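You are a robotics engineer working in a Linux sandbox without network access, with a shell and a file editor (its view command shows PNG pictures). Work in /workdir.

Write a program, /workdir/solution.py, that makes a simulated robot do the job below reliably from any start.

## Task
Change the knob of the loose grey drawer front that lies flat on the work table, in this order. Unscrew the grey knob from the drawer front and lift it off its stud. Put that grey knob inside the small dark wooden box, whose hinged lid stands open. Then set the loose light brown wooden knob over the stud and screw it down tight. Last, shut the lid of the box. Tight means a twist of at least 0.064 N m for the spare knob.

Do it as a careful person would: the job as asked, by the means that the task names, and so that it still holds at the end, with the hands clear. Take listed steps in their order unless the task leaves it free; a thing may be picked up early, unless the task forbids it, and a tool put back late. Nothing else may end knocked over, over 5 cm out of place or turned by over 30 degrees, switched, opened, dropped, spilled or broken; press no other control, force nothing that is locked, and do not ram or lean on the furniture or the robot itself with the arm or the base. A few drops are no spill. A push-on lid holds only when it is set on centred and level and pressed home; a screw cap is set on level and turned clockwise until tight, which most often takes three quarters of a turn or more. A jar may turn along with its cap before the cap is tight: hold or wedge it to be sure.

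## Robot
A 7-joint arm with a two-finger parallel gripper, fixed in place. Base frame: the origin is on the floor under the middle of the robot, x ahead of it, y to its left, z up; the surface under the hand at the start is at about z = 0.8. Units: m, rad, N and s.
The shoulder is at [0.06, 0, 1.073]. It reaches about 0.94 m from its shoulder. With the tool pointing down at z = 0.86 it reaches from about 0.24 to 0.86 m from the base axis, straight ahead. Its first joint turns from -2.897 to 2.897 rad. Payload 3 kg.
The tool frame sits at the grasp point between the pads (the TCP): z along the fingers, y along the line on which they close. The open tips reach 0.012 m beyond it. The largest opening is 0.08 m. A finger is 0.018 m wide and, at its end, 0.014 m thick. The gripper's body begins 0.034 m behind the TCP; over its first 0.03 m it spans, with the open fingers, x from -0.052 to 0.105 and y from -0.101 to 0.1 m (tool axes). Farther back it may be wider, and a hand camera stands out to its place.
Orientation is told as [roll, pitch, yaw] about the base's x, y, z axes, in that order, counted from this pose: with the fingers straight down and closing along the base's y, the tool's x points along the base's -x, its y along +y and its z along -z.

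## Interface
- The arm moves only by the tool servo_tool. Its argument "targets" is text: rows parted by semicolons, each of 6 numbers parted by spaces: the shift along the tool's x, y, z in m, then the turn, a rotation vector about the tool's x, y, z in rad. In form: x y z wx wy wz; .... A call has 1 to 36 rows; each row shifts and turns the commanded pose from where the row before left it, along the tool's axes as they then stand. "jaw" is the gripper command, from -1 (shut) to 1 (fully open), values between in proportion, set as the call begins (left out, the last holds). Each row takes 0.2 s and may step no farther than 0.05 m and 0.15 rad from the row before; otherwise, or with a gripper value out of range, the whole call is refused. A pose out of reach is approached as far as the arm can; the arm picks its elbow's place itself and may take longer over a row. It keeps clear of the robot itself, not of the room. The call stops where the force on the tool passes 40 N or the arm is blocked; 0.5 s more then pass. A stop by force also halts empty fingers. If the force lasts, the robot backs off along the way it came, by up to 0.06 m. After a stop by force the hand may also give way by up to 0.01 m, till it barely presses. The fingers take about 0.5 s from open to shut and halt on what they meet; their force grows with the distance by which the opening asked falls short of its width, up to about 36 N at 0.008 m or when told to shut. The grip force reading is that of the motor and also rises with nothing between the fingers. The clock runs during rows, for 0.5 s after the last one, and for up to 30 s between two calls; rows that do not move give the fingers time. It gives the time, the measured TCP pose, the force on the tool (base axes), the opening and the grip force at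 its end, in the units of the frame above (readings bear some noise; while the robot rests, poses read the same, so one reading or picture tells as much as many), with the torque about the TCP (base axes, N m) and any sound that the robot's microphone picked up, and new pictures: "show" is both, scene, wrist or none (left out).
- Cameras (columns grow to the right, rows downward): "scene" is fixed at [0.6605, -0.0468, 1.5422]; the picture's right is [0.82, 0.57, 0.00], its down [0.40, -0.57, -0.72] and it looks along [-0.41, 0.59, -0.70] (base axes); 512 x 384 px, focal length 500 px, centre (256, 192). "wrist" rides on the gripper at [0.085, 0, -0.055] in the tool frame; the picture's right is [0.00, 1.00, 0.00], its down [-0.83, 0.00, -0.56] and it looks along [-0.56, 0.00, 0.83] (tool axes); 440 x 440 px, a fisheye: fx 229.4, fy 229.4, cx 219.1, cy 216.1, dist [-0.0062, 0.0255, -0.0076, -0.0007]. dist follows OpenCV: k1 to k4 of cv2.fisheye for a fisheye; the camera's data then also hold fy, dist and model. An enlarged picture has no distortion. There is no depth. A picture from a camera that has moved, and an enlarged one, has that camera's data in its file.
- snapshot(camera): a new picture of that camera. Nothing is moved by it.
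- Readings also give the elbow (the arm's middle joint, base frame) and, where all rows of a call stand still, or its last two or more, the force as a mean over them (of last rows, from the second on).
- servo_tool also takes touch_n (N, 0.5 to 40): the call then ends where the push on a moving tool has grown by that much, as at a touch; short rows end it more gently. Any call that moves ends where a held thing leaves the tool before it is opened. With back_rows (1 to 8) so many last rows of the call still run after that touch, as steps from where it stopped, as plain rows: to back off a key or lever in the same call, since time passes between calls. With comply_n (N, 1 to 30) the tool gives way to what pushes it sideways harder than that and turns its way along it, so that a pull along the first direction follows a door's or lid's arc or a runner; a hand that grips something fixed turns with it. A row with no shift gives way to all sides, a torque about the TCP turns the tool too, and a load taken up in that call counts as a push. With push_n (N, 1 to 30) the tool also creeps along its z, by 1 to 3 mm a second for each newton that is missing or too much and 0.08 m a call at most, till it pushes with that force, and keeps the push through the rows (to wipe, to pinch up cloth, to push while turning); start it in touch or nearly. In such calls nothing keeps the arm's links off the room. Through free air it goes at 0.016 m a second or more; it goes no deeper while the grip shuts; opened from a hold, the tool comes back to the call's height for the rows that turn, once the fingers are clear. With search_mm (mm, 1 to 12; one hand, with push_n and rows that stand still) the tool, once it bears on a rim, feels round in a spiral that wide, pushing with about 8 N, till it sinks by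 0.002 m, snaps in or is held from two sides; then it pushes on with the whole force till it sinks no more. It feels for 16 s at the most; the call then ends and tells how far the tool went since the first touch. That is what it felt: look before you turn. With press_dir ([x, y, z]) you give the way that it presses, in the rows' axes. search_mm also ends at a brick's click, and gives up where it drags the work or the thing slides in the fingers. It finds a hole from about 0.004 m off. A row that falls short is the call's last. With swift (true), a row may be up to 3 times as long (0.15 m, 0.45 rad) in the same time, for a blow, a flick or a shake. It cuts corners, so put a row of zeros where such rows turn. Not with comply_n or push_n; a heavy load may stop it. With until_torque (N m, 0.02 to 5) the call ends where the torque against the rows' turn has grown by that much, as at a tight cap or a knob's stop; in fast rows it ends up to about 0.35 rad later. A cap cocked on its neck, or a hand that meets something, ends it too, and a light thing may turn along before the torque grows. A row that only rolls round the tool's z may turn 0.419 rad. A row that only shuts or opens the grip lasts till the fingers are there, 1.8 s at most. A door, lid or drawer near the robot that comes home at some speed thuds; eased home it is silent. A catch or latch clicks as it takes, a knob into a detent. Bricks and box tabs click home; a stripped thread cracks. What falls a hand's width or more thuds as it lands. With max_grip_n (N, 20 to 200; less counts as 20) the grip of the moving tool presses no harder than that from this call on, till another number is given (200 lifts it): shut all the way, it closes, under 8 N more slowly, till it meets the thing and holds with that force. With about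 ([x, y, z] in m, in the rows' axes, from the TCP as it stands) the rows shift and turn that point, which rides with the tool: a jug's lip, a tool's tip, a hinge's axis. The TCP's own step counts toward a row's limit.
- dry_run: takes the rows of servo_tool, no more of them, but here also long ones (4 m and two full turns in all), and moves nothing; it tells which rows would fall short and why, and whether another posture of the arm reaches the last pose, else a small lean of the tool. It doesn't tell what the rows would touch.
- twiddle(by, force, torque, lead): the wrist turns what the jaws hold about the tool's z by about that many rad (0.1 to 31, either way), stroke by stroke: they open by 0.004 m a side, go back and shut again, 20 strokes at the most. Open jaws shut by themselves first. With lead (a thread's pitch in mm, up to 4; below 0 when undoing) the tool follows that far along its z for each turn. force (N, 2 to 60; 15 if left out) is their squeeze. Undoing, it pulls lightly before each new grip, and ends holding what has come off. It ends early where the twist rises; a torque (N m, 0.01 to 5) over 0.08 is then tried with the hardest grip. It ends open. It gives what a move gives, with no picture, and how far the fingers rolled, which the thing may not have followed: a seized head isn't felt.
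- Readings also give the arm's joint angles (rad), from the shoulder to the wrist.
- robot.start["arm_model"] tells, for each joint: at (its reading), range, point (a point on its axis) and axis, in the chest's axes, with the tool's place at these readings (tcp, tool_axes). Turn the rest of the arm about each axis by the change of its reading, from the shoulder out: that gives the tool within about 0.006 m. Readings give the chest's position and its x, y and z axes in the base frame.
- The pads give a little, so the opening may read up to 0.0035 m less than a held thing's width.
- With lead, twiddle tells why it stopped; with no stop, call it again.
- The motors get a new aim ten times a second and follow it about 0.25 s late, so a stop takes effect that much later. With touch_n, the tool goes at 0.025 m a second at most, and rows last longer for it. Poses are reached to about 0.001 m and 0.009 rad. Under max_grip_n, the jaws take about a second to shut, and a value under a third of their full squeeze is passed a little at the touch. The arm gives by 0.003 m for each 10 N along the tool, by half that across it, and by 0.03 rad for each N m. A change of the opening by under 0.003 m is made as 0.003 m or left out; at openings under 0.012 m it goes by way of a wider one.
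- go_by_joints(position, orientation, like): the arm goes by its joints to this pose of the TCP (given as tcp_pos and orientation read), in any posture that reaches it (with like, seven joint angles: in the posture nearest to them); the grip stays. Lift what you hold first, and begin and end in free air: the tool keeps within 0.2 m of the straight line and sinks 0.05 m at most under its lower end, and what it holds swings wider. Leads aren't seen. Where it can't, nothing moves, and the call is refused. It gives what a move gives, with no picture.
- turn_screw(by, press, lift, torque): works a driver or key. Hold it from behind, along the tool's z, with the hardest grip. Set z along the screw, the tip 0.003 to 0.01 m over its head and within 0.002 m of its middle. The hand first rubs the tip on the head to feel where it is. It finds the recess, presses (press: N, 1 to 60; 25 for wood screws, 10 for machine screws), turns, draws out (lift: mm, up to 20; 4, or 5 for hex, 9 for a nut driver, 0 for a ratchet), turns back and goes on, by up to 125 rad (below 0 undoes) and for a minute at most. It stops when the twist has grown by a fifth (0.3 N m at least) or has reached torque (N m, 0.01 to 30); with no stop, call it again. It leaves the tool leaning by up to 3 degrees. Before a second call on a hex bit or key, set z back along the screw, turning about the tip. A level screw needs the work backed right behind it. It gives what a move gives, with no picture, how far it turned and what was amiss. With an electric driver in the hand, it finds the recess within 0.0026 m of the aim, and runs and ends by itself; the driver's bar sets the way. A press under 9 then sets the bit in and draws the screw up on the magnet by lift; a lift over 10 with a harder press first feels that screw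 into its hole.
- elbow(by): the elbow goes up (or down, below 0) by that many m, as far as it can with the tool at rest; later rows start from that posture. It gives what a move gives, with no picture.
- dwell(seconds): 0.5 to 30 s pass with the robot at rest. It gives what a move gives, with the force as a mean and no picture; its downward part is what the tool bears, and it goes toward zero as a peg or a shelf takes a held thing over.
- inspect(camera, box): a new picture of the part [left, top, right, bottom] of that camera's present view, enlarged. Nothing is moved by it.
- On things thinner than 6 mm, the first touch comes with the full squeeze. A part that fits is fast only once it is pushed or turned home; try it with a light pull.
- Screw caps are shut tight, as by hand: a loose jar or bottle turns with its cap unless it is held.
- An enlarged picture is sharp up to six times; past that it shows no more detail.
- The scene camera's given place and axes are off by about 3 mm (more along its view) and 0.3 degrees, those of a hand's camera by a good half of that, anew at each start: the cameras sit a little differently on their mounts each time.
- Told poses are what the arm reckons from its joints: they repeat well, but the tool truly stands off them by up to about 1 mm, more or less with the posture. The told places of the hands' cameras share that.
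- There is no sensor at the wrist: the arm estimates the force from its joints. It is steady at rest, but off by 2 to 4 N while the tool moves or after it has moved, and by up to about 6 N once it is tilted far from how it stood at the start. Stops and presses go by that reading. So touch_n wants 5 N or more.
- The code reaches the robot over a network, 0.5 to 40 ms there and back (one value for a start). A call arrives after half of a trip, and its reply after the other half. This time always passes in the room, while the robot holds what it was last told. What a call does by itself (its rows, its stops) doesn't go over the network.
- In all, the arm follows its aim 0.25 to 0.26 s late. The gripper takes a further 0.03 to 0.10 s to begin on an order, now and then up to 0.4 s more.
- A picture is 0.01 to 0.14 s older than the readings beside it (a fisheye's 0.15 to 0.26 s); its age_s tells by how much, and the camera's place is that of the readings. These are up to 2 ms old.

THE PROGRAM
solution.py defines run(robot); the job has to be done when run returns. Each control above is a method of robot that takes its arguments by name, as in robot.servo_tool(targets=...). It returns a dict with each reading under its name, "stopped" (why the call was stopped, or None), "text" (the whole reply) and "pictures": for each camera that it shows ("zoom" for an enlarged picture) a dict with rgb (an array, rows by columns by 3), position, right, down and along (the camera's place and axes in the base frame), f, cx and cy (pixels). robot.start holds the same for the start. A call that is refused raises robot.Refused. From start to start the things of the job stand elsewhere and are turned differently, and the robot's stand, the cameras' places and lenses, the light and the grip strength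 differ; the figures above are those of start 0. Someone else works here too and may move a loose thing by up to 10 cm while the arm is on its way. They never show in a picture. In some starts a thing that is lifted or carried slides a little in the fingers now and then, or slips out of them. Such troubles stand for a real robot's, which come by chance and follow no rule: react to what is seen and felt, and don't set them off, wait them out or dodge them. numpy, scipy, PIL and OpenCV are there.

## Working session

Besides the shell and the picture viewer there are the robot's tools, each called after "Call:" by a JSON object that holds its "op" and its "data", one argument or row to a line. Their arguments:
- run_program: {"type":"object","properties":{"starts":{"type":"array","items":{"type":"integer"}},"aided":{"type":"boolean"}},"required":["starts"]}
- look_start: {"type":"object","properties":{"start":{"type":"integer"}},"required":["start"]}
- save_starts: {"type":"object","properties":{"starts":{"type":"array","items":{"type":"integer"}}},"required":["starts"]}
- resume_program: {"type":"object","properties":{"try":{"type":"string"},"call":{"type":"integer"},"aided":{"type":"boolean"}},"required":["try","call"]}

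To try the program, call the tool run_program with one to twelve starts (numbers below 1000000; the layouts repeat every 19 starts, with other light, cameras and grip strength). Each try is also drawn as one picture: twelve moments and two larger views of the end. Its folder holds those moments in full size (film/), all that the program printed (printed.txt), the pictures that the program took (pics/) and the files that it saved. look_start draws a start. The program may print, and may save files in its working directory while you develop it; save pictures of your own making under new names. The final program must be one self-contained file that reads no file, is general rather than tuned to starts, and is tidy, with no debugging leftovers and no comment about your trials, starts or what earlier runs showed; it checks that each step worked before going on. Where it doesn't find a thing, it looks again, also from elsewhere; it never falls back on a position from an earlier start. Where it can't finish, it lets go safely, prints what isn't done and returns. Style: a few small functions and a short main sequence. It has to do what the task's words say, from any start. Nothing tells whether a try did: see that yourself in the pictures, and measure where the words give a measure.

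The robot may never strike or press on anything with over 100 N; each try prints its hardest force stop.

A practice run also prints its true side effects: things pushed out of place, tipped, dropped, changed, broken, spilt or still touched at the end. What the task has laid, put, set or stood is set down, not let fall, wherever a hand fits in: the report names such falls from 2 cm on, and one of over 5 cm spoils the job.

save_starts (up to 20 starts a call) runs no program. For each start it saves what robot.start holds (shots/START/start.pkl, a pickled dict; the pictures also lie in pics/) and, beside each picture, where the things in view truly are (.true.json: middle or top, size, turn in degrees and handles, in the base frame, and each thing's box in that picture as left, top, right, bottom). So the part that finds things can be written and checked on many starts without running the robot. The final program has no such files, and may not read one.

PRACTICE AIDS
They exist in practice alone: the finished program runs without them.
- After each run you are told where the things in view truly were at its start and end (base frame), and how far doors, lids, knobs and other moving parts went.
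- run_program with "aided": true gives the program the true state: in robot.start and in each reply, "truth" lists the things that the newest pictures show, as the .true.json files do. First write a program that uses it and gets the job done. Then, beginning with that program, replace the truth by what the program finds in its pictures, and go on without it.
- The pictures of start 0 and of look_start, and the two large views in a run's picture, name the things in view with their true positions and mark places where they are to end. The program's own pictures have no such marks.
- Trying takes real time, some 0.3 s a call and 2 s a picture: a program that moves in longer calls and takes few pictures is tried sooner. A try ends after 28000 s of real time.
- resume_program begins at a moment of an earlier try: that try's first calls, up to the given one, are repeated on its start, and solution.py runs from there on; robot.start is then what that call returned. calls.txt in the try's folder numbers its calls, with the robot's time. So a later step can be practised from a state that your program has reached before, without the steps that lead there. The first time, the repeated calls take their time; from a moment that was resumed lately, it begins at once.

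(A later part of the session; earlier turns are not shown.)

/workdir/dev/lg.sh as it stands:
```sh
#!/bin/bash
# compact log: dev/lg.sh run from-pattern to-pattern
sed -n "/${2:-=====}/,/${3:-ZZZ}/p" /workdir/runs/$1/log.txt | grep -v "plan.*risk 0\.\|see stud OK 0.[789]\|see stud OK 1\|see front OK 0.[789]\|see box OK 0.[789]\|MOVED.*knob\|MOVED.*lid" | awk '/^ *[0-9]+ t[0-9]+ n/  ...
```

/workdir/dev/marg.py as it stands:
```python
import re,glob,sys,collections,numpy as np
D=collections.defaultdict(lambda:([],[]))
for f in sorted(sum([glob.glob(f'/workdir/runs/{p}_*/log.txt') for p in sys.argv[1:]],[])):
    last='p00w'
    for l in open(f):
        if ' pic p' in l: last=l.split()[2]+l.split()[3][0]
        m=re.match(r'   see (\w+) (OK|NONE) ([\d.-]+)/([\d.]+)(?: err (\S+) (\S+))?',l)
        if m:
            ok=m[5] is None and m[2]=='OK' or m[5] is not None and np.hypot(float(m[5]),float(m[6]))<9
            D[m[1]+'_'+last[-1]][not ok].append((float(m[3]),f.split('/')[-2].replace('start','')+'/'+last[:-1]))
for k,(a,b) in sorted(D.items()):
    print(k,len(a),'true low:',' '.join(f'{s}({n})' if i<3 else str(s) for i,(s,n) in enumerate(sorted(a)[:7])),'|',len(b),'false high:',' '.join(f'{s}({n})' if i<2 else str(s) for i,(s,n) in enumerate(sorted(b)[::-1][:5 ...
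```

Call:
{"op": "run_program", "data": {
  "starts": [209,203,210,211,212,213,214,215,216,217],
  "aided": true
}}

```text
start 209: the program ran to its end; ended at 959 s after 552 calls; force stops 0; side effects: none; picture: runs/033_start209/film.png
truly, at the start (base frame, m): spare drawer front middle [0.251, 0.583, 0.82], turned 135.0 degrees; wooden knob middle [0.251, 0.583, 0.845], turned 135.0 degrees; keepsake box middle [0.518, 0.392, 0.837], turned 55.0 degrees; keepsake box lid middle [0.464, 0.43, 0.925], turned to 100.0 degrees (shut 0.0, open 100.0); linen spray bottle trigger middle [0.495, 0.707, 0.98], turned to -0.0 degrees (shut 0.0, open 20.0); spare knob middle [0.439, 0.622, 0.817], turned 45.0 degrees; cleaning sponge middle [0.29, 0.771, 0.816]; linen spray bottle middle [0.516, 0.728, 0.912], turned 45.0 degrees; desk fan vanes middle [0.406, 0.893, 1.065], turned to 0.0 degrees (shut 0.0, open 180.0)
truly, at the end (base frame, m): spare drawer front middle [0.24, 0.578, 0.82], turned 143.0 degrees; wooden knob middle [0.529, 0.381, 0.825], turned 171.0 degrees; keepsake box middle [0.517, 0.391, 0.837], turned 55.0 degrees; keepsake box lid middle [0.518, 0.39, 0.882], turned to -0.0 degrees (shut 0.0, open 100.0); linen spray bottle trigger middle [0.495, 0.707, 0.98], turned to -0.0 degrees (shut 0.0, open 20.0); wood chip middle [0.611, 0.364, 0.802], turned 150.0 degrees; wood chip middle [0.518, 0.232, 0.802], turned 62.0 degrees; spare knob middle [0.24, 0.578, 0.845], turned 115.0 degrees; paint brush middle [0.661, 0.562, 0.808], turned 133.0 degrees; sanding block middle [0.693, 0.353, 0.815], turned 140.0 degrees; linen spray bottle middle [0.516, 0.728, 0.912], turned 45.0 degrees; surface cleaner bottle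 trigger middle [0.589, 0.773, 1.025], turned to -0.0 degrees (shut 0.0, open 20.0); rinsing jar middle [0.711, 0.689, 0.867], turned 45.0 degrees; pine offcut middle [0.661, 0.166, 0.809], turned 135.0 degrees; surface cleaner bottle middle [0.615, 0.799, 0.935], turned 45.0 degrees; paint jar middle [0.806, 0.594, 0.851], turned -45.0 degrees
truly, parts that move: keepsake box lid turns from 0 (shut) to 100 (open) degrees: 100 at the start, 0 to 100 on the way, -0 at the end; linen spray bottle trigger turns from 0 (shut) to 20 (open) degrees: -0 at the start, -0 to -0 on the way, -0 at the end; desk fan vanes turns from 0 (shut) to 180 (open) degrees: 0 at the start, 0 to 0 on the way, 0 at the end; sander switch slides from 0 (shut) to 14 (open) mm: 0 at the start, 0 to 0 on the way, 0 at the end; surface cleaner bottle trigger turns from 0 (shut) to 20 (open) degrees: -0 at the start, -0 to -0 on the way, -0 at the end; desk fan speed dial turns from 0 (shut) to 120 (open) degrees: 0 at the start, 0 to 0 on the way, 0 at the end

start 203: the program ran to its end; ended at 983 s after 505 calls; force stops 0; side effects: none; picture: runs/033_start203/film.png
truly, at the start (base frame, m): spare drawer front middle [0.287, 0.619, 0.82], turned 135.0 degrees; wooden knob middle [0.287, 0.619, 0.845], turned 135.0 degrees; keepsake box middle [0.514, 0.469, 0.837], turned 67.0 degrees; keepsake box lid middle [0.453, 0.495, 0.925], turned to 100.0 degrees (shut 0.0, open 100.0)
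truly, at the end (base frame, m): spare drawer front middle [0.288, 0.615, 0.82], turned 130.0 degrees; wooden knob middle [0.527, 0.457, 0.825], turned -177.0 degrees; keepsake box middle [0.515, 0.465, 0.837], turned 66.0 degrees; keepsake box lid middle [0.516, 0.465, 0.882], turned to -0.0 degrees (shut 0.0, open 100.0); linen spray bottle trigger middle [0.53, 0.742, 0.98], turned to -0.0 degrees (shut 0.0, open 20.0); spare knob middle [0.288, 0.615, 0.845], turned 24.0 degrees; wood chip middle [0.647, 0.4, 0.802], turned 150.0 degrees; linen spray bottle middle [0.552, 0.764, 0.912], turned 45.0 degrees; wood chip middle [0.553, 0.268, 0.802], turned 62.0 degrees; paint brush middle [0.697, 0.597, 0.808], turned 133.0 degrees; surface cleaner bottle trigger middle [0.625, 0.808, 1.025], turned to -0.0 degrees (shut 0.0, open 20.0); sanding block middle [0.728, 0.389, 0.815], turned 140.0 degrees; cleaning sponge middle [0.325, 0.806, 0.816]; rinsing jar middle [0.746, 0.725, 0.867], turned 45.0 degrees; surface cleaner bottle middle [0.651, 0.834, 0.935], turned 45.0 degrees; desk fan vanes middle [0.441, 0.929, 1.065], turned to 0.0 degrees (shut 0.0, open 180.0)
truly, parts that move: keepsake box lid turns from 0 (shut) to 100 (open) degrees: 100 at the start, -0 to 100 on the way, -0 at the end; linen spray bottle trigger turns from 0 (shut) to 20 (open) degrees: -0 at the start, -0 to -0 on the way, -0 at the end; desk fan vanes turns from 0 (shut) to 180 (open) degrees: 0 at the start, 0 to 0 on the way, 0 at the end; surface cleaner bottle trigger turns from 0 (shut) to 20 (open) degrees: -0 at the start, -0 to -0 on the way, -0 at the end; sander switch slides from 0 (shut) to 14 (open) mm: 0 at the start, 0 to 0 on the way, 0 at the end; desk fan speed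 dial turns from 0 (shut) to 120 (open) degrees: 0 at the start, 0 to 0 on the way, 0 at the end
screw_on: the wooden knob has to be stood up first

start 210: the program ran to its end; ended at 877 s after 501 calls; force stops 0; side effects: none; picture: runs/033_start210/film.png
truly, at the start (base frame, m): spare drawer front middle [0.251, 0.654, 0.82], turned 135.0 degrees; wooden knob middle [0.251, 0.654, 0.845], turned 135.0 degrees; keepsake box middle [0.539, 0.495, 0.837], turned 125.0 degrees; keepsake box lid middle [0.485, 0.457, 0.925], turned to 100.0 degrees (shut 0.0, open 100.0); linen spray bottle trigger middle [0.495, 0.777, 0.98], turned to -0.0 degrees (shut 0.0, open 20.0); spare knob middle [0.439, 0.693, 0.817], turned 45.0 degrees
truly, at the end (base frame, m): spare drawer front middle [0.247, 0.657, 0.82], turned 127.0 degrees; wooden knob middle [0.551, 0.509, 0.825], turned -122.0 degrees; keepsake box middle [0.539, 0.497, 0.837], turned 125.0 degrees; keepsake box lid middle [0.539, 0.497, 0.882], turned to -0.0 degrees (shut 0.0, open 100.0); wood chip middle [0.611, 0.435, 0.802], turned 150.0 degrees; wood chip middle [0.518, 0.303, 0.802], turned 62.0 degrees; sanding block middle [0.693, 0.424, 0.815], turned 140.0 degrees; paint brush middle [0.661, 0.633, 0.808], turned 133.0 degrees; spare knob middle [0.247, 0.657, 0.845], turned 102.0 degrees; pine offcut middle [0.661, 0.237, 0.809], turned 135.0 degrees; linen spray bottle middle [0.516, 0.799, 0.912], turned 45.0 degrees; sander switch middle [0.8, 0.308, 0.879], slid to 0.0 (shut 0.0, open 0.014); surface cleaner bottle trigger middle [0.589, 0.844, 1.025], turned to -0.0 degrees (shut 0.0, open 20.0); palm sander middle [0.847, 0.345, 0.865], turned -45.0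 degrees; rinsing jar middle [0.711, 0.76, 0.867], turned 45.0 degrees; paint jar middle [0.806, 0.665, 0.851], turned -45.0 degrees
truly, parts that move: keepsake box lid turns from 0 (shut) to 100 (open) degrees: 100 at the start, -0 to 100 on the way, -0 at the end; linen spray bottle trigger turns from 0 (shut) to 20 (open) degrees: -0 at the start, -0 to -0 on the way, -0 at the end; desk fan vanes turns from 0 (shut) to 180 (open) degrees: 0 at the start, 0 to 0 on the way, 0 at the end; surface cleaner bottle trigger turns from 0 (shut) to 20 (open) degrees: -0 at the start, -0 to -0 on the way, -0 at the end; sander switch slides from 0 (shut) to 14 (open) mm: 0 at the start, 0 to 0 on the way, 0 at the end; desk fan speed dial turns from 0 (shut) to 120 (open) degrees: 0 at the start, 0 to 0 on the way, 0 at the end

start 211: the program ran to its end; ended at 1114 s after 547 calls; force stops 0; side effects: none; picture: runs/033_start211/film.png
truly, at the start (base frame, m): spare drawer front middle [0.216, 0.619, 0.82], turned 135.0 degrees; wooden knob middle [0.216, 0.619, 0.845], turned 135.0 degrees; keepsake box middle [0.444, 0.496, 0.837], turned 172.0 degrees; keepsake box lid middle [0.435, 0.431, 0.925], turned to 100.0 degrees (shut 0.0, open 100.0)
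truly, at the end (base frame, m): spare drawer front middle [0.222, 0.622, 0.82], turned 132.0 degrees; wooden knob middle [0.448, 0.51, 0.825], turned -73.0 degrees; keepsake box middle [0.445, 0.498, 0.837], turned 172.0 degrees; keepsake box lid middle [0.445, 0.498, 0.882], turned to -0.0 degrees (shut 0.0, open 100.0); wood chip middle [0.576, 0.4, 0.802], turned 150.0 degrees; sanding block middle [0.658, 0.389, 0.815], turned 140.0 degrees; spare knob middle [0.222, 0.622, 0.845], turned 159.0 degrees; paint brush middle [0.626, 0.598, 0.808], turned 133.0 degrees; pine offcut middle [0.626, 0.202, 0.809], turned 135.0 degrees; linen spray bottle middle [0.481, 0.764, 0.912], turned 45.0 degrees; surface cleaner bottle trigger middle [0.554, 0.808, 1.025], turned to -0.0 degrees (shut 0.0, open 20.0); sander switch middle [0.765, 0.273, 0.879], slid to 0.0 (shut 0.0, open 0.014); rinsing jar middle [0.675, 0.725, 0.867], turned 45.0 degrees; palm sander middle [0.811, 0.309, 0.865], turned -45.0 degrees; paint jar middle [0.771, 0.629, 0.851], turned -45.0 degrees
truly, parts that move: keepsake box lid turns from 0 (shut) to 100 (open) degrees: 100 at the start, -0 to 100 on the way, -0 at the end; desk fan vanes turns from 0 (shut) to 180 (open) degrees: 0 at the start, 0 to 0 on the way, 0 at the end; linen spray bottle trigger turns from 0 (shut) to 20 (open) degrees: -0 at the start, -0 to -0 on the way, -0 at the end; surface cleaner bottle trigger turns from 0 (shut) to 20 (open) degrees: -0 at the start, -0 to -0 on the way, -0 at the end; desk fan speed dial turns from 0 (shut) to 120 (open) degrees: 0 at the start, 0 to 0 on the way, 0 at the end; sander switch slides from 0 (shut) to 14 (open) mm: 0 at the start, 0 to 0 on the way, 0 at the end

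start 212: the program ran to its end; ended at 953 s after 544 calls; force stops 0; side effects: none; picture: runs/033_start212/film.png
truly, at the start (base frame, m): spare drawer front middle [0.251, 0.654, 0.82], turned 135.0 degrees; wooden knob middle [0.251, 0.654, 0.845], turned 135.0 degrees; keepsake box middle [0.437, 0.417, 0.837], turned -41.0 degrees; keepsake box lid middle [0.48, 0.467, 0.925], turned to 100.0 degrees (shut 0.0, open 100.0)
truly, at the end (base frame, m): spare drawer front middle [0.256, 0.66, 0.82], turned 135.0 degrees; wooden knob middle [0.43, 0.409, 0.825], turned 77.0 degrees; keepsake box middle [0.437, 0.417, 0.837], turned -41.0 degrees; keepsake box lid middle [0.437, 0.417, 0.882], turned to -0.0 degrees (shut 0.0, open 100.0); wood chip middle [0.611, 0.435, 0.802], turned 150.0 degrees; wood chip middle [0.518, 0.303, 0.802], turned 62.0 degrees; linen spray bottle trigger middle [0.495, 0.777, 0.98], turned to -0.0 degrees (shut 0.0, open 20.0); sanding block middle [0.693, 0.424, 0.815], turned 140.0 degrees; paint brush middle [0.661, 0.633, 0.808], turned 133.0 degrees; spare knob middle [0.256, 0.66, 0.845], turned 98.0 degrees; linen spray bottle middle [0.516, 0.799, 0.912], turned 45.0 degrees; pine offcut middle [0.661, 0.237, 0.809], turned 135.0 degrees; sander switch middle [0.8, 0.308, 0.879], slid to 0.0 (shut 0.0, open 0.014); lid middle [0.806, 0.665, 0.899], turned -45.0 degrees; rinsing jar middle [0.711, 0.76, 0.867], turned 45.0 degrees; paint jar middle [0.806, 0.665, 0.851], turned -45.0 degrees
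truly, parts that move: keepsake box lid turns from 0 (shut) to 100 (open) degrees: 100 at the start, -0 to 100 on the way, -0 at the end; linen spray bottle trigger turns from 0 (shut) to 20 (open) degrees: -0 at the start, -0 to -0 on the way, -0 at the end; desk fan vanes turns from 0 (shut) to 180 (open) degrees: 0 at the start, 0 to 0 on the way, 0 at the end; sander switch slides from 0 (shut) to 14 (open) mm: 0 at the start, 0 to 0 on the way, 0 at the end; surface cleaner bottle trigger turns from 0 (shut) to 20 (open) degrees: -0 at the start, -0 to -0 on the way, -0 at the end; desk fan speed dial turns from 0 (shut) to 120 (open) degrees: 0 at the start, 0 to 0 on the way, 0 at the end

start 213: the program ran to its end; ended at 920 s after 536 calls; force stops 0; side effects: none; picture: runs/033_start213/film.png
truly, at the start (base frame, m): spare drawer front middle [0.322, 0.654, 0.82], turned 135.0 degrees; wooden knob middle [0.322, 0.654, 0.845], turned 135.0 degrees; keepsake box middle [0.443, 0.409, 0.837], turned -110.0 degrees; keepsake box lid middle [0.505, 0.386, 0.925], turned to 100.0 degrees (shut 0.0, open 100.0); spare knob middle [0.509, 0.693, 0.817], turned 45.0 degrees; linen spray bottle trigger middle [0.565, 0.777, 0.98], turned to -0.0 degrees (shut 0.0, open 20.0)
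truly, at the end (base frame, m): spare drawer front middle [0.324, 0.658, 0.82], turned 133.0 degrees; wooden knob middle [0.431, 0.413, 0.825], turned 7.0 degrees; keepsake box middle [0.443, 0.41, 0.837], turned -111.0 degrees; keepsake box lid middle [0.443, 0.41, 0.882], turned to -0.0 degrees (shut 0.0, open 100.0); wood chip middle [0.589, 0.303, 0.802], turned 62.0 degrees; sanding block middle [0.764, 0.424, 0.815], turned 140.0 degrees; pine offcut middle [0.732, 0.237, 0.809], turned 135.0 degrees; linen spray bottle trigger middle [0.565, 0.777, 0.98], turned to -0.0 degrees (shut 0.0, open 20.0); sander switch middle [0.871, 0.308, 0.879], slid to 0.0 (shut 0.0, open 0.014); paint brush middle [0.732, 0.633, 0.808], turned 133.0 degrees; palm sander middle [0.917, 0.345, 0.865], turned -45.0 degrees
truly, parts that move: keepsake box lid turns from 0 (shut) to 100 (open) degrees: 100 at the start, -0 to 100 on the way, -0 at the end; linen spray bottle trigger turns from 0 (shut) to 20 (open) degrees: -0 at the start, -0 to -0 on the way, -0 at the end; surface cleaner bottle trigger turns from 0 (shut) to 20 (open) degrees: -0 at the start, -0 to -0 on the way, -0 at the end; desk fan vanes turns from 0 (shut) to 180 (open) degrees: 0 at the start, 0 to 0 on the way, 0 at the end; desk fan speed dial turns from 0 (shut) to 120 (open) degrees: 0 at the start, 0 to 0 on the way, 0 at the end; sander switch slides from 0 (shut) to 14 (open) mm: 0 at the start, 0 to 0 on the way, 0 at the end

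start 214: the program ran to its end; ended at 957 s after 444 calls; force stops 0; side effects: none; picture: runs/033_start214/film.png
truly, at the start (base frame, m): spare drawer front middle [0.251, 0.654, 0.82], turned 135.0 degrees; wooden knob middle [0.251, 0.654, 0.845], turned 135.0 degrees; keepsake box middle [0.505, 0.493, 0.837], turned 173.0 degrees; keepsake box lid middle [0.497, 0.428, 0.925], turned to 100.0 degrees (shut 0.0, open 100.0); pine offcut middle [0.661, 0.237, 0.809], turned 135.0 degrees
truly, at the end (base frame, m): spare drawer front middle [0.249, 0.66, 0.82], turned 135.0 degrees; wooden knob middle [0.504, 0.511, 0.825], turned -65.0 degrees; keepsake box middle [0.504, 0.496, 0.837], turned 173.0 degrees; keepsake box lid middle [0.504, 0.496, 0.882], turned to -0.0 degrees (shut 0.0, open 100.0); wood chip middle [0.611, 0.435, 0.802], turned 150.0 degrees; sanding block middle [0.693, 0.424, 0.815], turned 140.0 degrees; pine offcut middle [0.661, 0.237, 0.809], turned 135.0 degrees; linen spray bottle trigger middle [0.495, 0.777, 0.98], turned to -0.0 degrees (shut 0.0, open 20.0); paint brush middle [0.661, 0.633, 0.808], turned 133.0 degrees; sander switch middle [0.8, 0.308, 0.879], slid to 0.0 (shut 0.0, open 0.014); spare knob middle [0.249, 0.66, 0.845], turned 92.0 degrees; palm sander middle [0.847, 0.345, 0.865], turned -45.0 degrees; linen spray bottle middle [0.516, 0.799, 0.912], turned 45.0 degrees; lid middle [0.806, 0.665, 0.899], turned -45.0 degrees; wood chip middle [0.785, 0.241, 0.802], turned 88.0 degrees; surface cleaner bottle trigger middle [0.589, 0.844, 1.025], turned to -0.0 degrees (shut 0.0, open 20.0)
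truly, parts that move: keepsake box lid turns from 0 (shut) to 100 (open) degrees: 100 at the start, -0 to 100 on the way, -0 at the end; linen spray bottle trigger turns from 0 (shut) to 20 (open) degrees: -0 at the start, -0 to -0 on the way, -0 at the end; desk fan vanes turns from 0 (shut) to 180 (open) degrees: 0 at the start, 0 to 0 on the way, 0 at the end; surface cleaner bottle trigger turns from 0 (shut) to 20 (open) degrees: -0 at the start, -0 to -0 on the way, -0 at the end; sander switch slides from 0 (shut) to 14 (open) mm: 0 at the start, 0 to 0 on the way, 0 at the end; desk fan speed dial turns from 0 (shut) to 120 (open) degrees: 0 at the start, 0 to 0 on the way, 0 at the end

start 215: the program ran to its end; ended at 1119 s after 640 calls; force stops 0; side effects: none; picture: runs/033_start215/film.png
truly, at the start (base frame, m): spare drawer front middle [0.251, 0.654, 0.82], turned 135.0 degrees; wooden knob middle [0.251, 0.654, 0.845], turned 135.0 degrees; keepsake box middle [0.528, 0.564, 0.837], turned 101.0 degrees; keepsake box lid middle [0.463, 0.552, 0.925], turned to 100.0 degrees (shut 0.0, open 100.0)
truly, at the end (base frame, m): spare drawer front middle [0.241, 0.646, 0.82], turned 139.0 degrees; wooden knob middle [0.539, 0.573, 0.825], turned -140.0 degrees; keepsake box middle [0.527, 0.566, 0.837], turned 101.0 degrees; keepsake box lid middle [0.528, 0.566, 0.882], turned to -0.0 degrees (shut 0.0, open 100.0); linen spray bottle trigger middle [0.495, 0.777, 0.98], turned to -0.0 degrees (shut 0.0, open 20.0); linen spray bottle middle [0.516, 0.799, 0.912], turned 45.0 degrees; spare knob middle [0.241, 0.646, 0.845], turned 84.0 degrees; wood chip middle [0.611, 0.435, 0.802], turned 150.0 degrees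; surface cleaner bottle trigger middle [0.589, 0.844, 1.025], turned to -0.0 degrees (shut 0.0, open 20.0); paint brush middle [0.661, 0.633, 0.808], turned 133.0 degrees; sanding block middle [0.693, 0.424, 0.815], turned 140.0 degrees; wood chip middle [0.518, 0.303, 0.802], turned 62.0 degrees; rinsing jar middle [0.711, 0.76, 0.867], turned 45.0 degrees; surface cleaner bottle middle [0.615, 0.87, 0.935], turned 45.0 degrees; cleaning sponge middle [0.29, 0.841, 0.816]; desk fan vanes middle [0.405, 0.964, 1.065], turned to 0.0 degrees (shut 0.0, open 180.0)
truly, parts that move: keepsake box lid turns from 0 (shut) to 100 (open) degrees: 100 at the start, -0 to 100 on the way, -0 at the end; linen spray bottle trigger turns from 0 (shut) to 20 (open) degrees: -0 at the start, -0 to -0 on the way, -0 at the end; desk fan vanes turns from 0 (shut) to 180 (open) degrees: 0 at the start, 0 to 0 on the way, 0 at the end; surface cleaner bottle trigger turns from 0 (shut) to 20 (open) degrees: -0 at the start, -0 to -0 on the way, -0 at the end; desk fan speed dial turns from 0 (shut) to 120 (open) degrees: 0 at the start, 0 to 0 on the way, 0 at the end
calibrate: the stud is not to be seen
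screw_on: the wooden knob has to be stood up first

start 216: the program ran to its end; ended at 861 s after 481 calls; force stops 0; side effects: none; picture: runs/033_start216/film.png
truly, at the start (base frame, m): spare drawer front middle [0.59, 0.285, 0.82], turned 90.0 degrees; wooden knob middle [0.59, 0.285, 0.845], turned 90.0 degrees; keepsake box middle [0.558, -0.059, 0.837], turned -100.0 degrees; keepsake box lid middle [0.623, -0.07, 0.925], turned to 100.0 degrees (shut 0.0, open 100.0)
truly, at the end (base frame, m): spare drawer front middle [0.594, 0.287, 0.82], turned 88.0 degrees; wooden knob middle [0.545, -0.055, 0.825], turned 21.0 degrees; keepsake box middle [0.556, -0.057, 0.837], turned -100.0 degrees; keepsake box lid middle [0.556, -0.057, 0.882], turned to -0.0 degrees (shut 0.0, open 100.0); wood chip middle [0.69, -0.125, 0.802], turned 105.0 degrees; wood chip middle [0.53, -0.152, 0.802], turned 17.0 degrees; sanding block middle [0.74, -0.19, 0.815], turned 95.0 degrees; pine offcut middle [0.585, -0.3, 0.809], turned 90.0 degrees; sander switch middle [0.734, -0.348, 0.879], slid to 0.0 (shut 0.0, open 0.014); paint brush middle [0.865, -0.02, 0.808], turned 88.0 degrees; linen spray bottle trigger middle [0.849, 0.2, 0.98], turned to -0.0 degrees (shut 0.0, open 20.0); palm sander middle [0.793, -0.355, 0.865], turned -90.0 degrees; lid middle [0.99, -0.1, 0.899], turned -90.0 degrees; wood chip middle [0.675, -0.385, 0.802], turned 43.0 degrees; linen spray bottle middle [0.88, 0.2, 0.912], turned 0.0 degrees; spare knob middle [0.594, 0.287, 0.845], turned 46.0 degrees
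truly, parts that move: keepsake box lid turns from 0 (shut) to 100 (open) degrees: 100 at the start, -0 to 100 on the way, -0 at the end; desk fan vanes turns from 0 (shut) to 180 (open) degrees: 0 at the start, 0 to 0 on the way, 0 at the end; linen spray bottle trigger turns from 0 (shut) to 20 (open) degrees: -0 at the start, -0 to -0 on the way, -0 at the end; surface cleaner bottle trigger turns from 0 (shut) to 20 (open) degrees: -0 at the start, -0 to -0 on the way, -0 at the end; sander switch slides from 0 (shut) to 14 (open) mm: 0 at the start, 0 to 0 on the way, 0 at the end; desk fan speed dial turns from 0 (shut) to 120 (open) degrees: 0 at the start, 0 to 0 on the way, 0 at the end
shut_lid: stopped in row 23: the held thing left the tool; the commanded pose is now the measured one

start 217: the program ran to its end; ended at 987 s after 517 calls; force stops 0; side effects: none; picture: runs/033_start217/film.png
truly, at the start (base frame, m): spare drawer front middle [0.251, 0.654, 0.82], turned 135.0 degrees; wooden knob middle [0.251, 0.654, 0.845], turned 135.0 degrees; keepsake box middle [0.395, 0.379, 0.837], turned -155.0 degrees; keepsake box lid middle [0.423, 0.319, 0.925], turned to 100.0 degrees (shut 0.0, open 100.0)
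truly, at the end (base frame, m): spare drawer front middle [0.248, 0.657, 0.82], turned 128.0 degrees; wooden knob middle [0.387, 0.393, 0.825], turned -32.0 degrees; keepsake box middle [0.392, 0.38, 0.837], turned -155.0 degrees; keepsake box lid middle [0.391, 0.381, 0.882], turned to -0.0 degrees (shut 0.0, open 100.0); wood chip middle [0.518, 0.303, 0.802], turned 62.0 degrees; wood chip middle [0.611, 0.435, 0.802], turned 150.0 degrees; pine offcut middle [0.661, 0.237, 0.809], turned 135.0 degrees; sanding block middle [0.693, 0.424, 0.815], turned 140.0 degrees; sander switch middle [0.8, 0.308, 0.879], slid to 0.0 (shut 0.0, open 0.014); spare knob middle [0.248, 0.657, 0.845], turned 123.0 degrees
truly, parts that move: keepsake box lid turns from 0 (shut) to 100 (open) degrees: 100 at the start, -0 to 100 on the way, -0 at the end; linen spray bottle trigger turns from 0 (shut) to 20 (open) degrees: -0 at the start, -0 to -0 on the way, -0 at the end; sander switch slides from 0 (shut) to 14 (open) mm: 0 at the start, 0 to 0 on the way, 0 at the end; surface cleaner bottle trigger turns from 0 (shut) to 20 (open) degrees: -0 at the start, -0 to -0 on the way, -0 at the end; desk fan vanes turns from 0 (shut) to 180 (open) degrees: 0 at the start, 0 to 0 on the way, 0 at the end; desk fan speed dial turns from 0 (shut) to 120 (open) degrees: 0 at the start, 0 to 0 on the way, 0 at the end
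```

```bash
cd /workdir; for d in runs/033_*; do echo "${d#runs/} tw:$(grep -h '  twist' $d/log.txt | awk '{printf " %s",$2}') | came:$(grep -h '  came' $d/log.txt | awk '{printf " %s",$2}')"; done; python3 dev/marg.py 033
```

```text
033_start203 tw: 0.04 -0.03 0.00 0.00 -0.07 0.12 0.22 | came: 0.64 0.91 0.48 0.85 0.58 0.85 -0.59 0.80 0.63 0.96
033_start209 tw: 0.01 0.08 0.04 0.11 0.03 0.06 0.11 0.10 0.07 0.08 0.10 0.07 -0.03 0.13 | came: 0.51 0.95 0.58 0.88 0.60 0.88 -0.52 0.88 0.45 0.75
033_start210 tw: 0.02 0.02 0.01 0.00 0.00 0.05 0.07 0.08 0.11 0.13 | came: 0.67 0.89 0.58 0.89 0.67 0.82 -0.52 0.90 0.59 0.86
033_start211 tw: 0.01 0.01 0.00 0.01 0.01 0.01 0.00 0.05 0.01 -0.01 -0.01 0.01 0.08 0.10 0.14 | came: 0.63 0.98 0.63 0.86 0.65 0.85 -0.59 0.78 0.66 0.92
033_start212 tw: 0.00 0.01 0.01 0.00 0.00 0.00 0.00 0.00 0.00 0.11 0.11 0.06 0.09 0.13 | came: 0.62 1.07 0.78 1.02 0.62 1.04 -0.78 1.09 0.76 0.76
033_start213 tw: 0.02 0.01 -0.02 0.09 0.00 0.02 0.09 0.00 -0.01 -0.01 0.04 0.01 0.30 | came: 0.79 1.01 0.89 0.94 0.77 0.89 -0.81 0.95 0.78 0.69
033_start214 tw: 0.00 0.00 0.01 0.16 | came: 0.66 1.03 0.64 0.88 0.69 0.89 -0.79 0.85 0.73 0.96
033_start215 tw: 0.00 0.02 0.02 0.09 0.08 0.10 0.12 0.11 0.05 0.09 0.09 0.07 0.10 0.11 0.08 0.08 0.07 0.16 | came: 0.56 0.89 0.65 0.91 0.61 0.83 -0.68 0.87 0.85 0.94
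033_start216 tw: 0.02 0.02 0.02 0.00 0.00 0.02 0.02 0.00 0.21 | came: 0.62 1.01 0.70 0.91 0.73 0.88 -0.66 0.93 0.71 0.88
033_start217 tw: 0.08 0.08 0.08 0.09 0.08 0.11 -0.10 0.10 0.15 | came: 0.71 1.02 0.82 0.94 0.67 0.95 -0.77 0.94 0.71 0.93
box_s 16 true low: 0.61(033_214/p01) 0.66(033_211/p20) 0.68(033_211/p01) 0.7 0.71 0.72 0.73 | 4 false high: 0.84(033_216/p01) 0.41(033_216/p20) 0.37 0.3
box_w 40 true low: 0.54(033_214/p21) 0.57(033_210/p21) 0.57(033_211/p21) 0.57 0.6 0.61 0.63 | 0 false high: 
front_s 10 true low: 0.64(033_209/p01) 0.66(033_215/p01) 0.69(033_211/p01) 0.72 0.74 0.74 0.75 | 0 false high: 
front_w 43 true low: 0.68(033_215/p38) 0.69(033_211/p24) 0.69(033_211/p30) 0.69 0.7 0.7 0.71 | 0 false high: 
held_z 19 true low: 0.74(033_203/p39) 0.74(033_203/p40) 0.77(033_211/p34) 0.77 0.77 0.78 0.78 | 0 false high: 
inbox_z 20 true low: 0.55(033_214/p42) 0.59(033_214/p23) 0.71(033_211/p23) 0.73 0.84 0.85 0.93 | 0 false high: 
spare_w 12 true low: 0.79(033_212/p09) 0.79(033_215/p09) 0.8(033_213/p09) 0.8 0.81 0.81 0.83 | 0 false high: 
spare_z 34 true low: 0.86(033_213/p32) 0.87(033_203/p32) 0.87(033_209/p32) 0.87 0.88 0.88 0.88 | 0 false high: 
stud_z 78 true low: 0.21(033_214/p11) 0.24(033_211/p11) 0.42(033_215/p28) 0.45 0.47 0.51 0.58 | 8 false high: 0.23(033_215/p11) 0.19(033_210/p11) 0.18 0.17 0.17
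tab_w 10 true low: 0.65(033_203/p48) 0.79(033_209/p42) 0.79(033_215/p52) 0.8 0.81 0.83 0.83 | 10 false high: 0.21(033_217/p41) 0.2(033_216/p40) 0.2 0.19 0.18
```

```bash
cd /workdir; dev/lg.sh 033_start215 '===== calibrate' '===== screw_on'; echo; sed -n '/===== shut_lid/,$p' runs/033_start216/log.txt | grep -v "plan" | cut -c1-200
```

```text
===== calibrate bias [0. 0. 0.]
p28 stud NONE 0.42/0.00 err 2.8 1.0 0.0
## calibrate: the stud is not to be seen
===== screw_on bias [ 0.95 -3.6 -2.07]

===== shut_lid bias [-1.38  0.44  1.76]
464 t836 n16  [0.6293, -0.0709, 1.05] [0.002, -0.002, -0.171] F [0.3, 1.4, -1.8]  T -0.03 w 0.0558 q7 -0.075  
465 t837 n3  [0.6295, -0.0696, 1.0501] [0.0, -0.002, -0.173] F [0.4, 1.2, -1.8]  T -0.04 w 0.0558 q7 -0.07  
466 pic p40 wrist
   see tab NONE 0.20/0.00
467 t838 n3  [0.6285, -0.0697, 1.0499] [-0.002, 0.007, -0.181] F [0.6, 0.9, -1.5]  T 0.01 w 0.0558 q7 -0.063  
468 t840 n3  [0.6281, -0.0698, 1.0501] [0.0, -0.002, -0.173] F [0.1, 2.2, -1.0]  T 0.02 w 0.0558 q7 -0.066  
469 pic p41 wrist
   see box OK 0.90/0.40 err 1.1 1.3 0.0
470 pic p42 zoom
   see inbox OK 0.98/0.00 err 0.8 0.8 0.5 tilt 0/0
471 t844 n5  [0.6348, -0.0718, 1.0305] [0.0, 0.002, -0.18] F [-0.7, 0.7, 0.1]  T -0.1 w 0.0558 q7 -0.101  
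472 t845 n3  [0.6348, -0.0718, 1.0301] [0.0, 0.002, -0.19] F [-0.9, 0.9, -0.1]  T -0.09 w 0.0558 q7 -0.094  
473 t848 n12 {'touch_n': 7} [0.6352, -0.0721, 0.99] [0.0, -0.004, -0.183] F [-1.1, 0.4, 1.1]  T -0.04 w 0.0558 q7 -0.148  
474 t850 n1 {'jaw': -1, 'max_grip_n': 20} [0.6353, -0.0721, 0.99] [0.0, -0.004, -0.183] F [-1.0, 0.44, 1.17] M T -0.04 w 0.0297 q7 -0.148  
475 t854 n25  [0.5056, -0.0479, 0.9211] [0.0, 0.002, -0.181] F [0.0, 0.6, 1.5]  T -0.1 w 0.0149 q7 0.155 ['heard: thud'] stopped in row 23: the held thing left the tool; the commanded pose is now the 
## shut_lid: stopped in row 23: the held thing left the tool; the commanded pose is now the measured one
476 t856 n3  [0.5056, -0.0478, 0.9211] [0.0, 0.002, -0.181] F [-0.02, 0.68, 0.83] M T -0.14 w 0.0 q7 0.155  
477 t857 n1 {'jaw': 0.3999999999999999} [0.5056, -0.0478, 0.9211] [0.0, 0.002, -0.181] F [-0.03, 0.67, 0.81] M T -0.14 w 0.0564 q7 0.155  
478 t858 n2  [0.5056, -0.0478, 0.9211] [0.0, 0.002, -0.181] F [-0.02, 0.66, 0.8] M T -0.13 w 0.0564 q7 0.155  
479 t860 n10  [0.6278, -0.0709, 1.0501] [0.0, 0.003, -0.181] F [0.2, 0.1, -1.1]  T 0.02 w 0.0564 q7 -0.058  
480 t861 n3  [0.6277, -0.0708, 1.0501] [0.0, 0.002, -0.181] F [0.2, 0.0, -1.2]  T 0.0 w 0.0564 q7 -0.058  
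   MOVED keepsake box lid [0.623, -0.07, 0.925] None -> [0.556, -0.057, 0.882] None None -0.0
481 pic p43 wrist
   see tab OK 0.83/0.00
```

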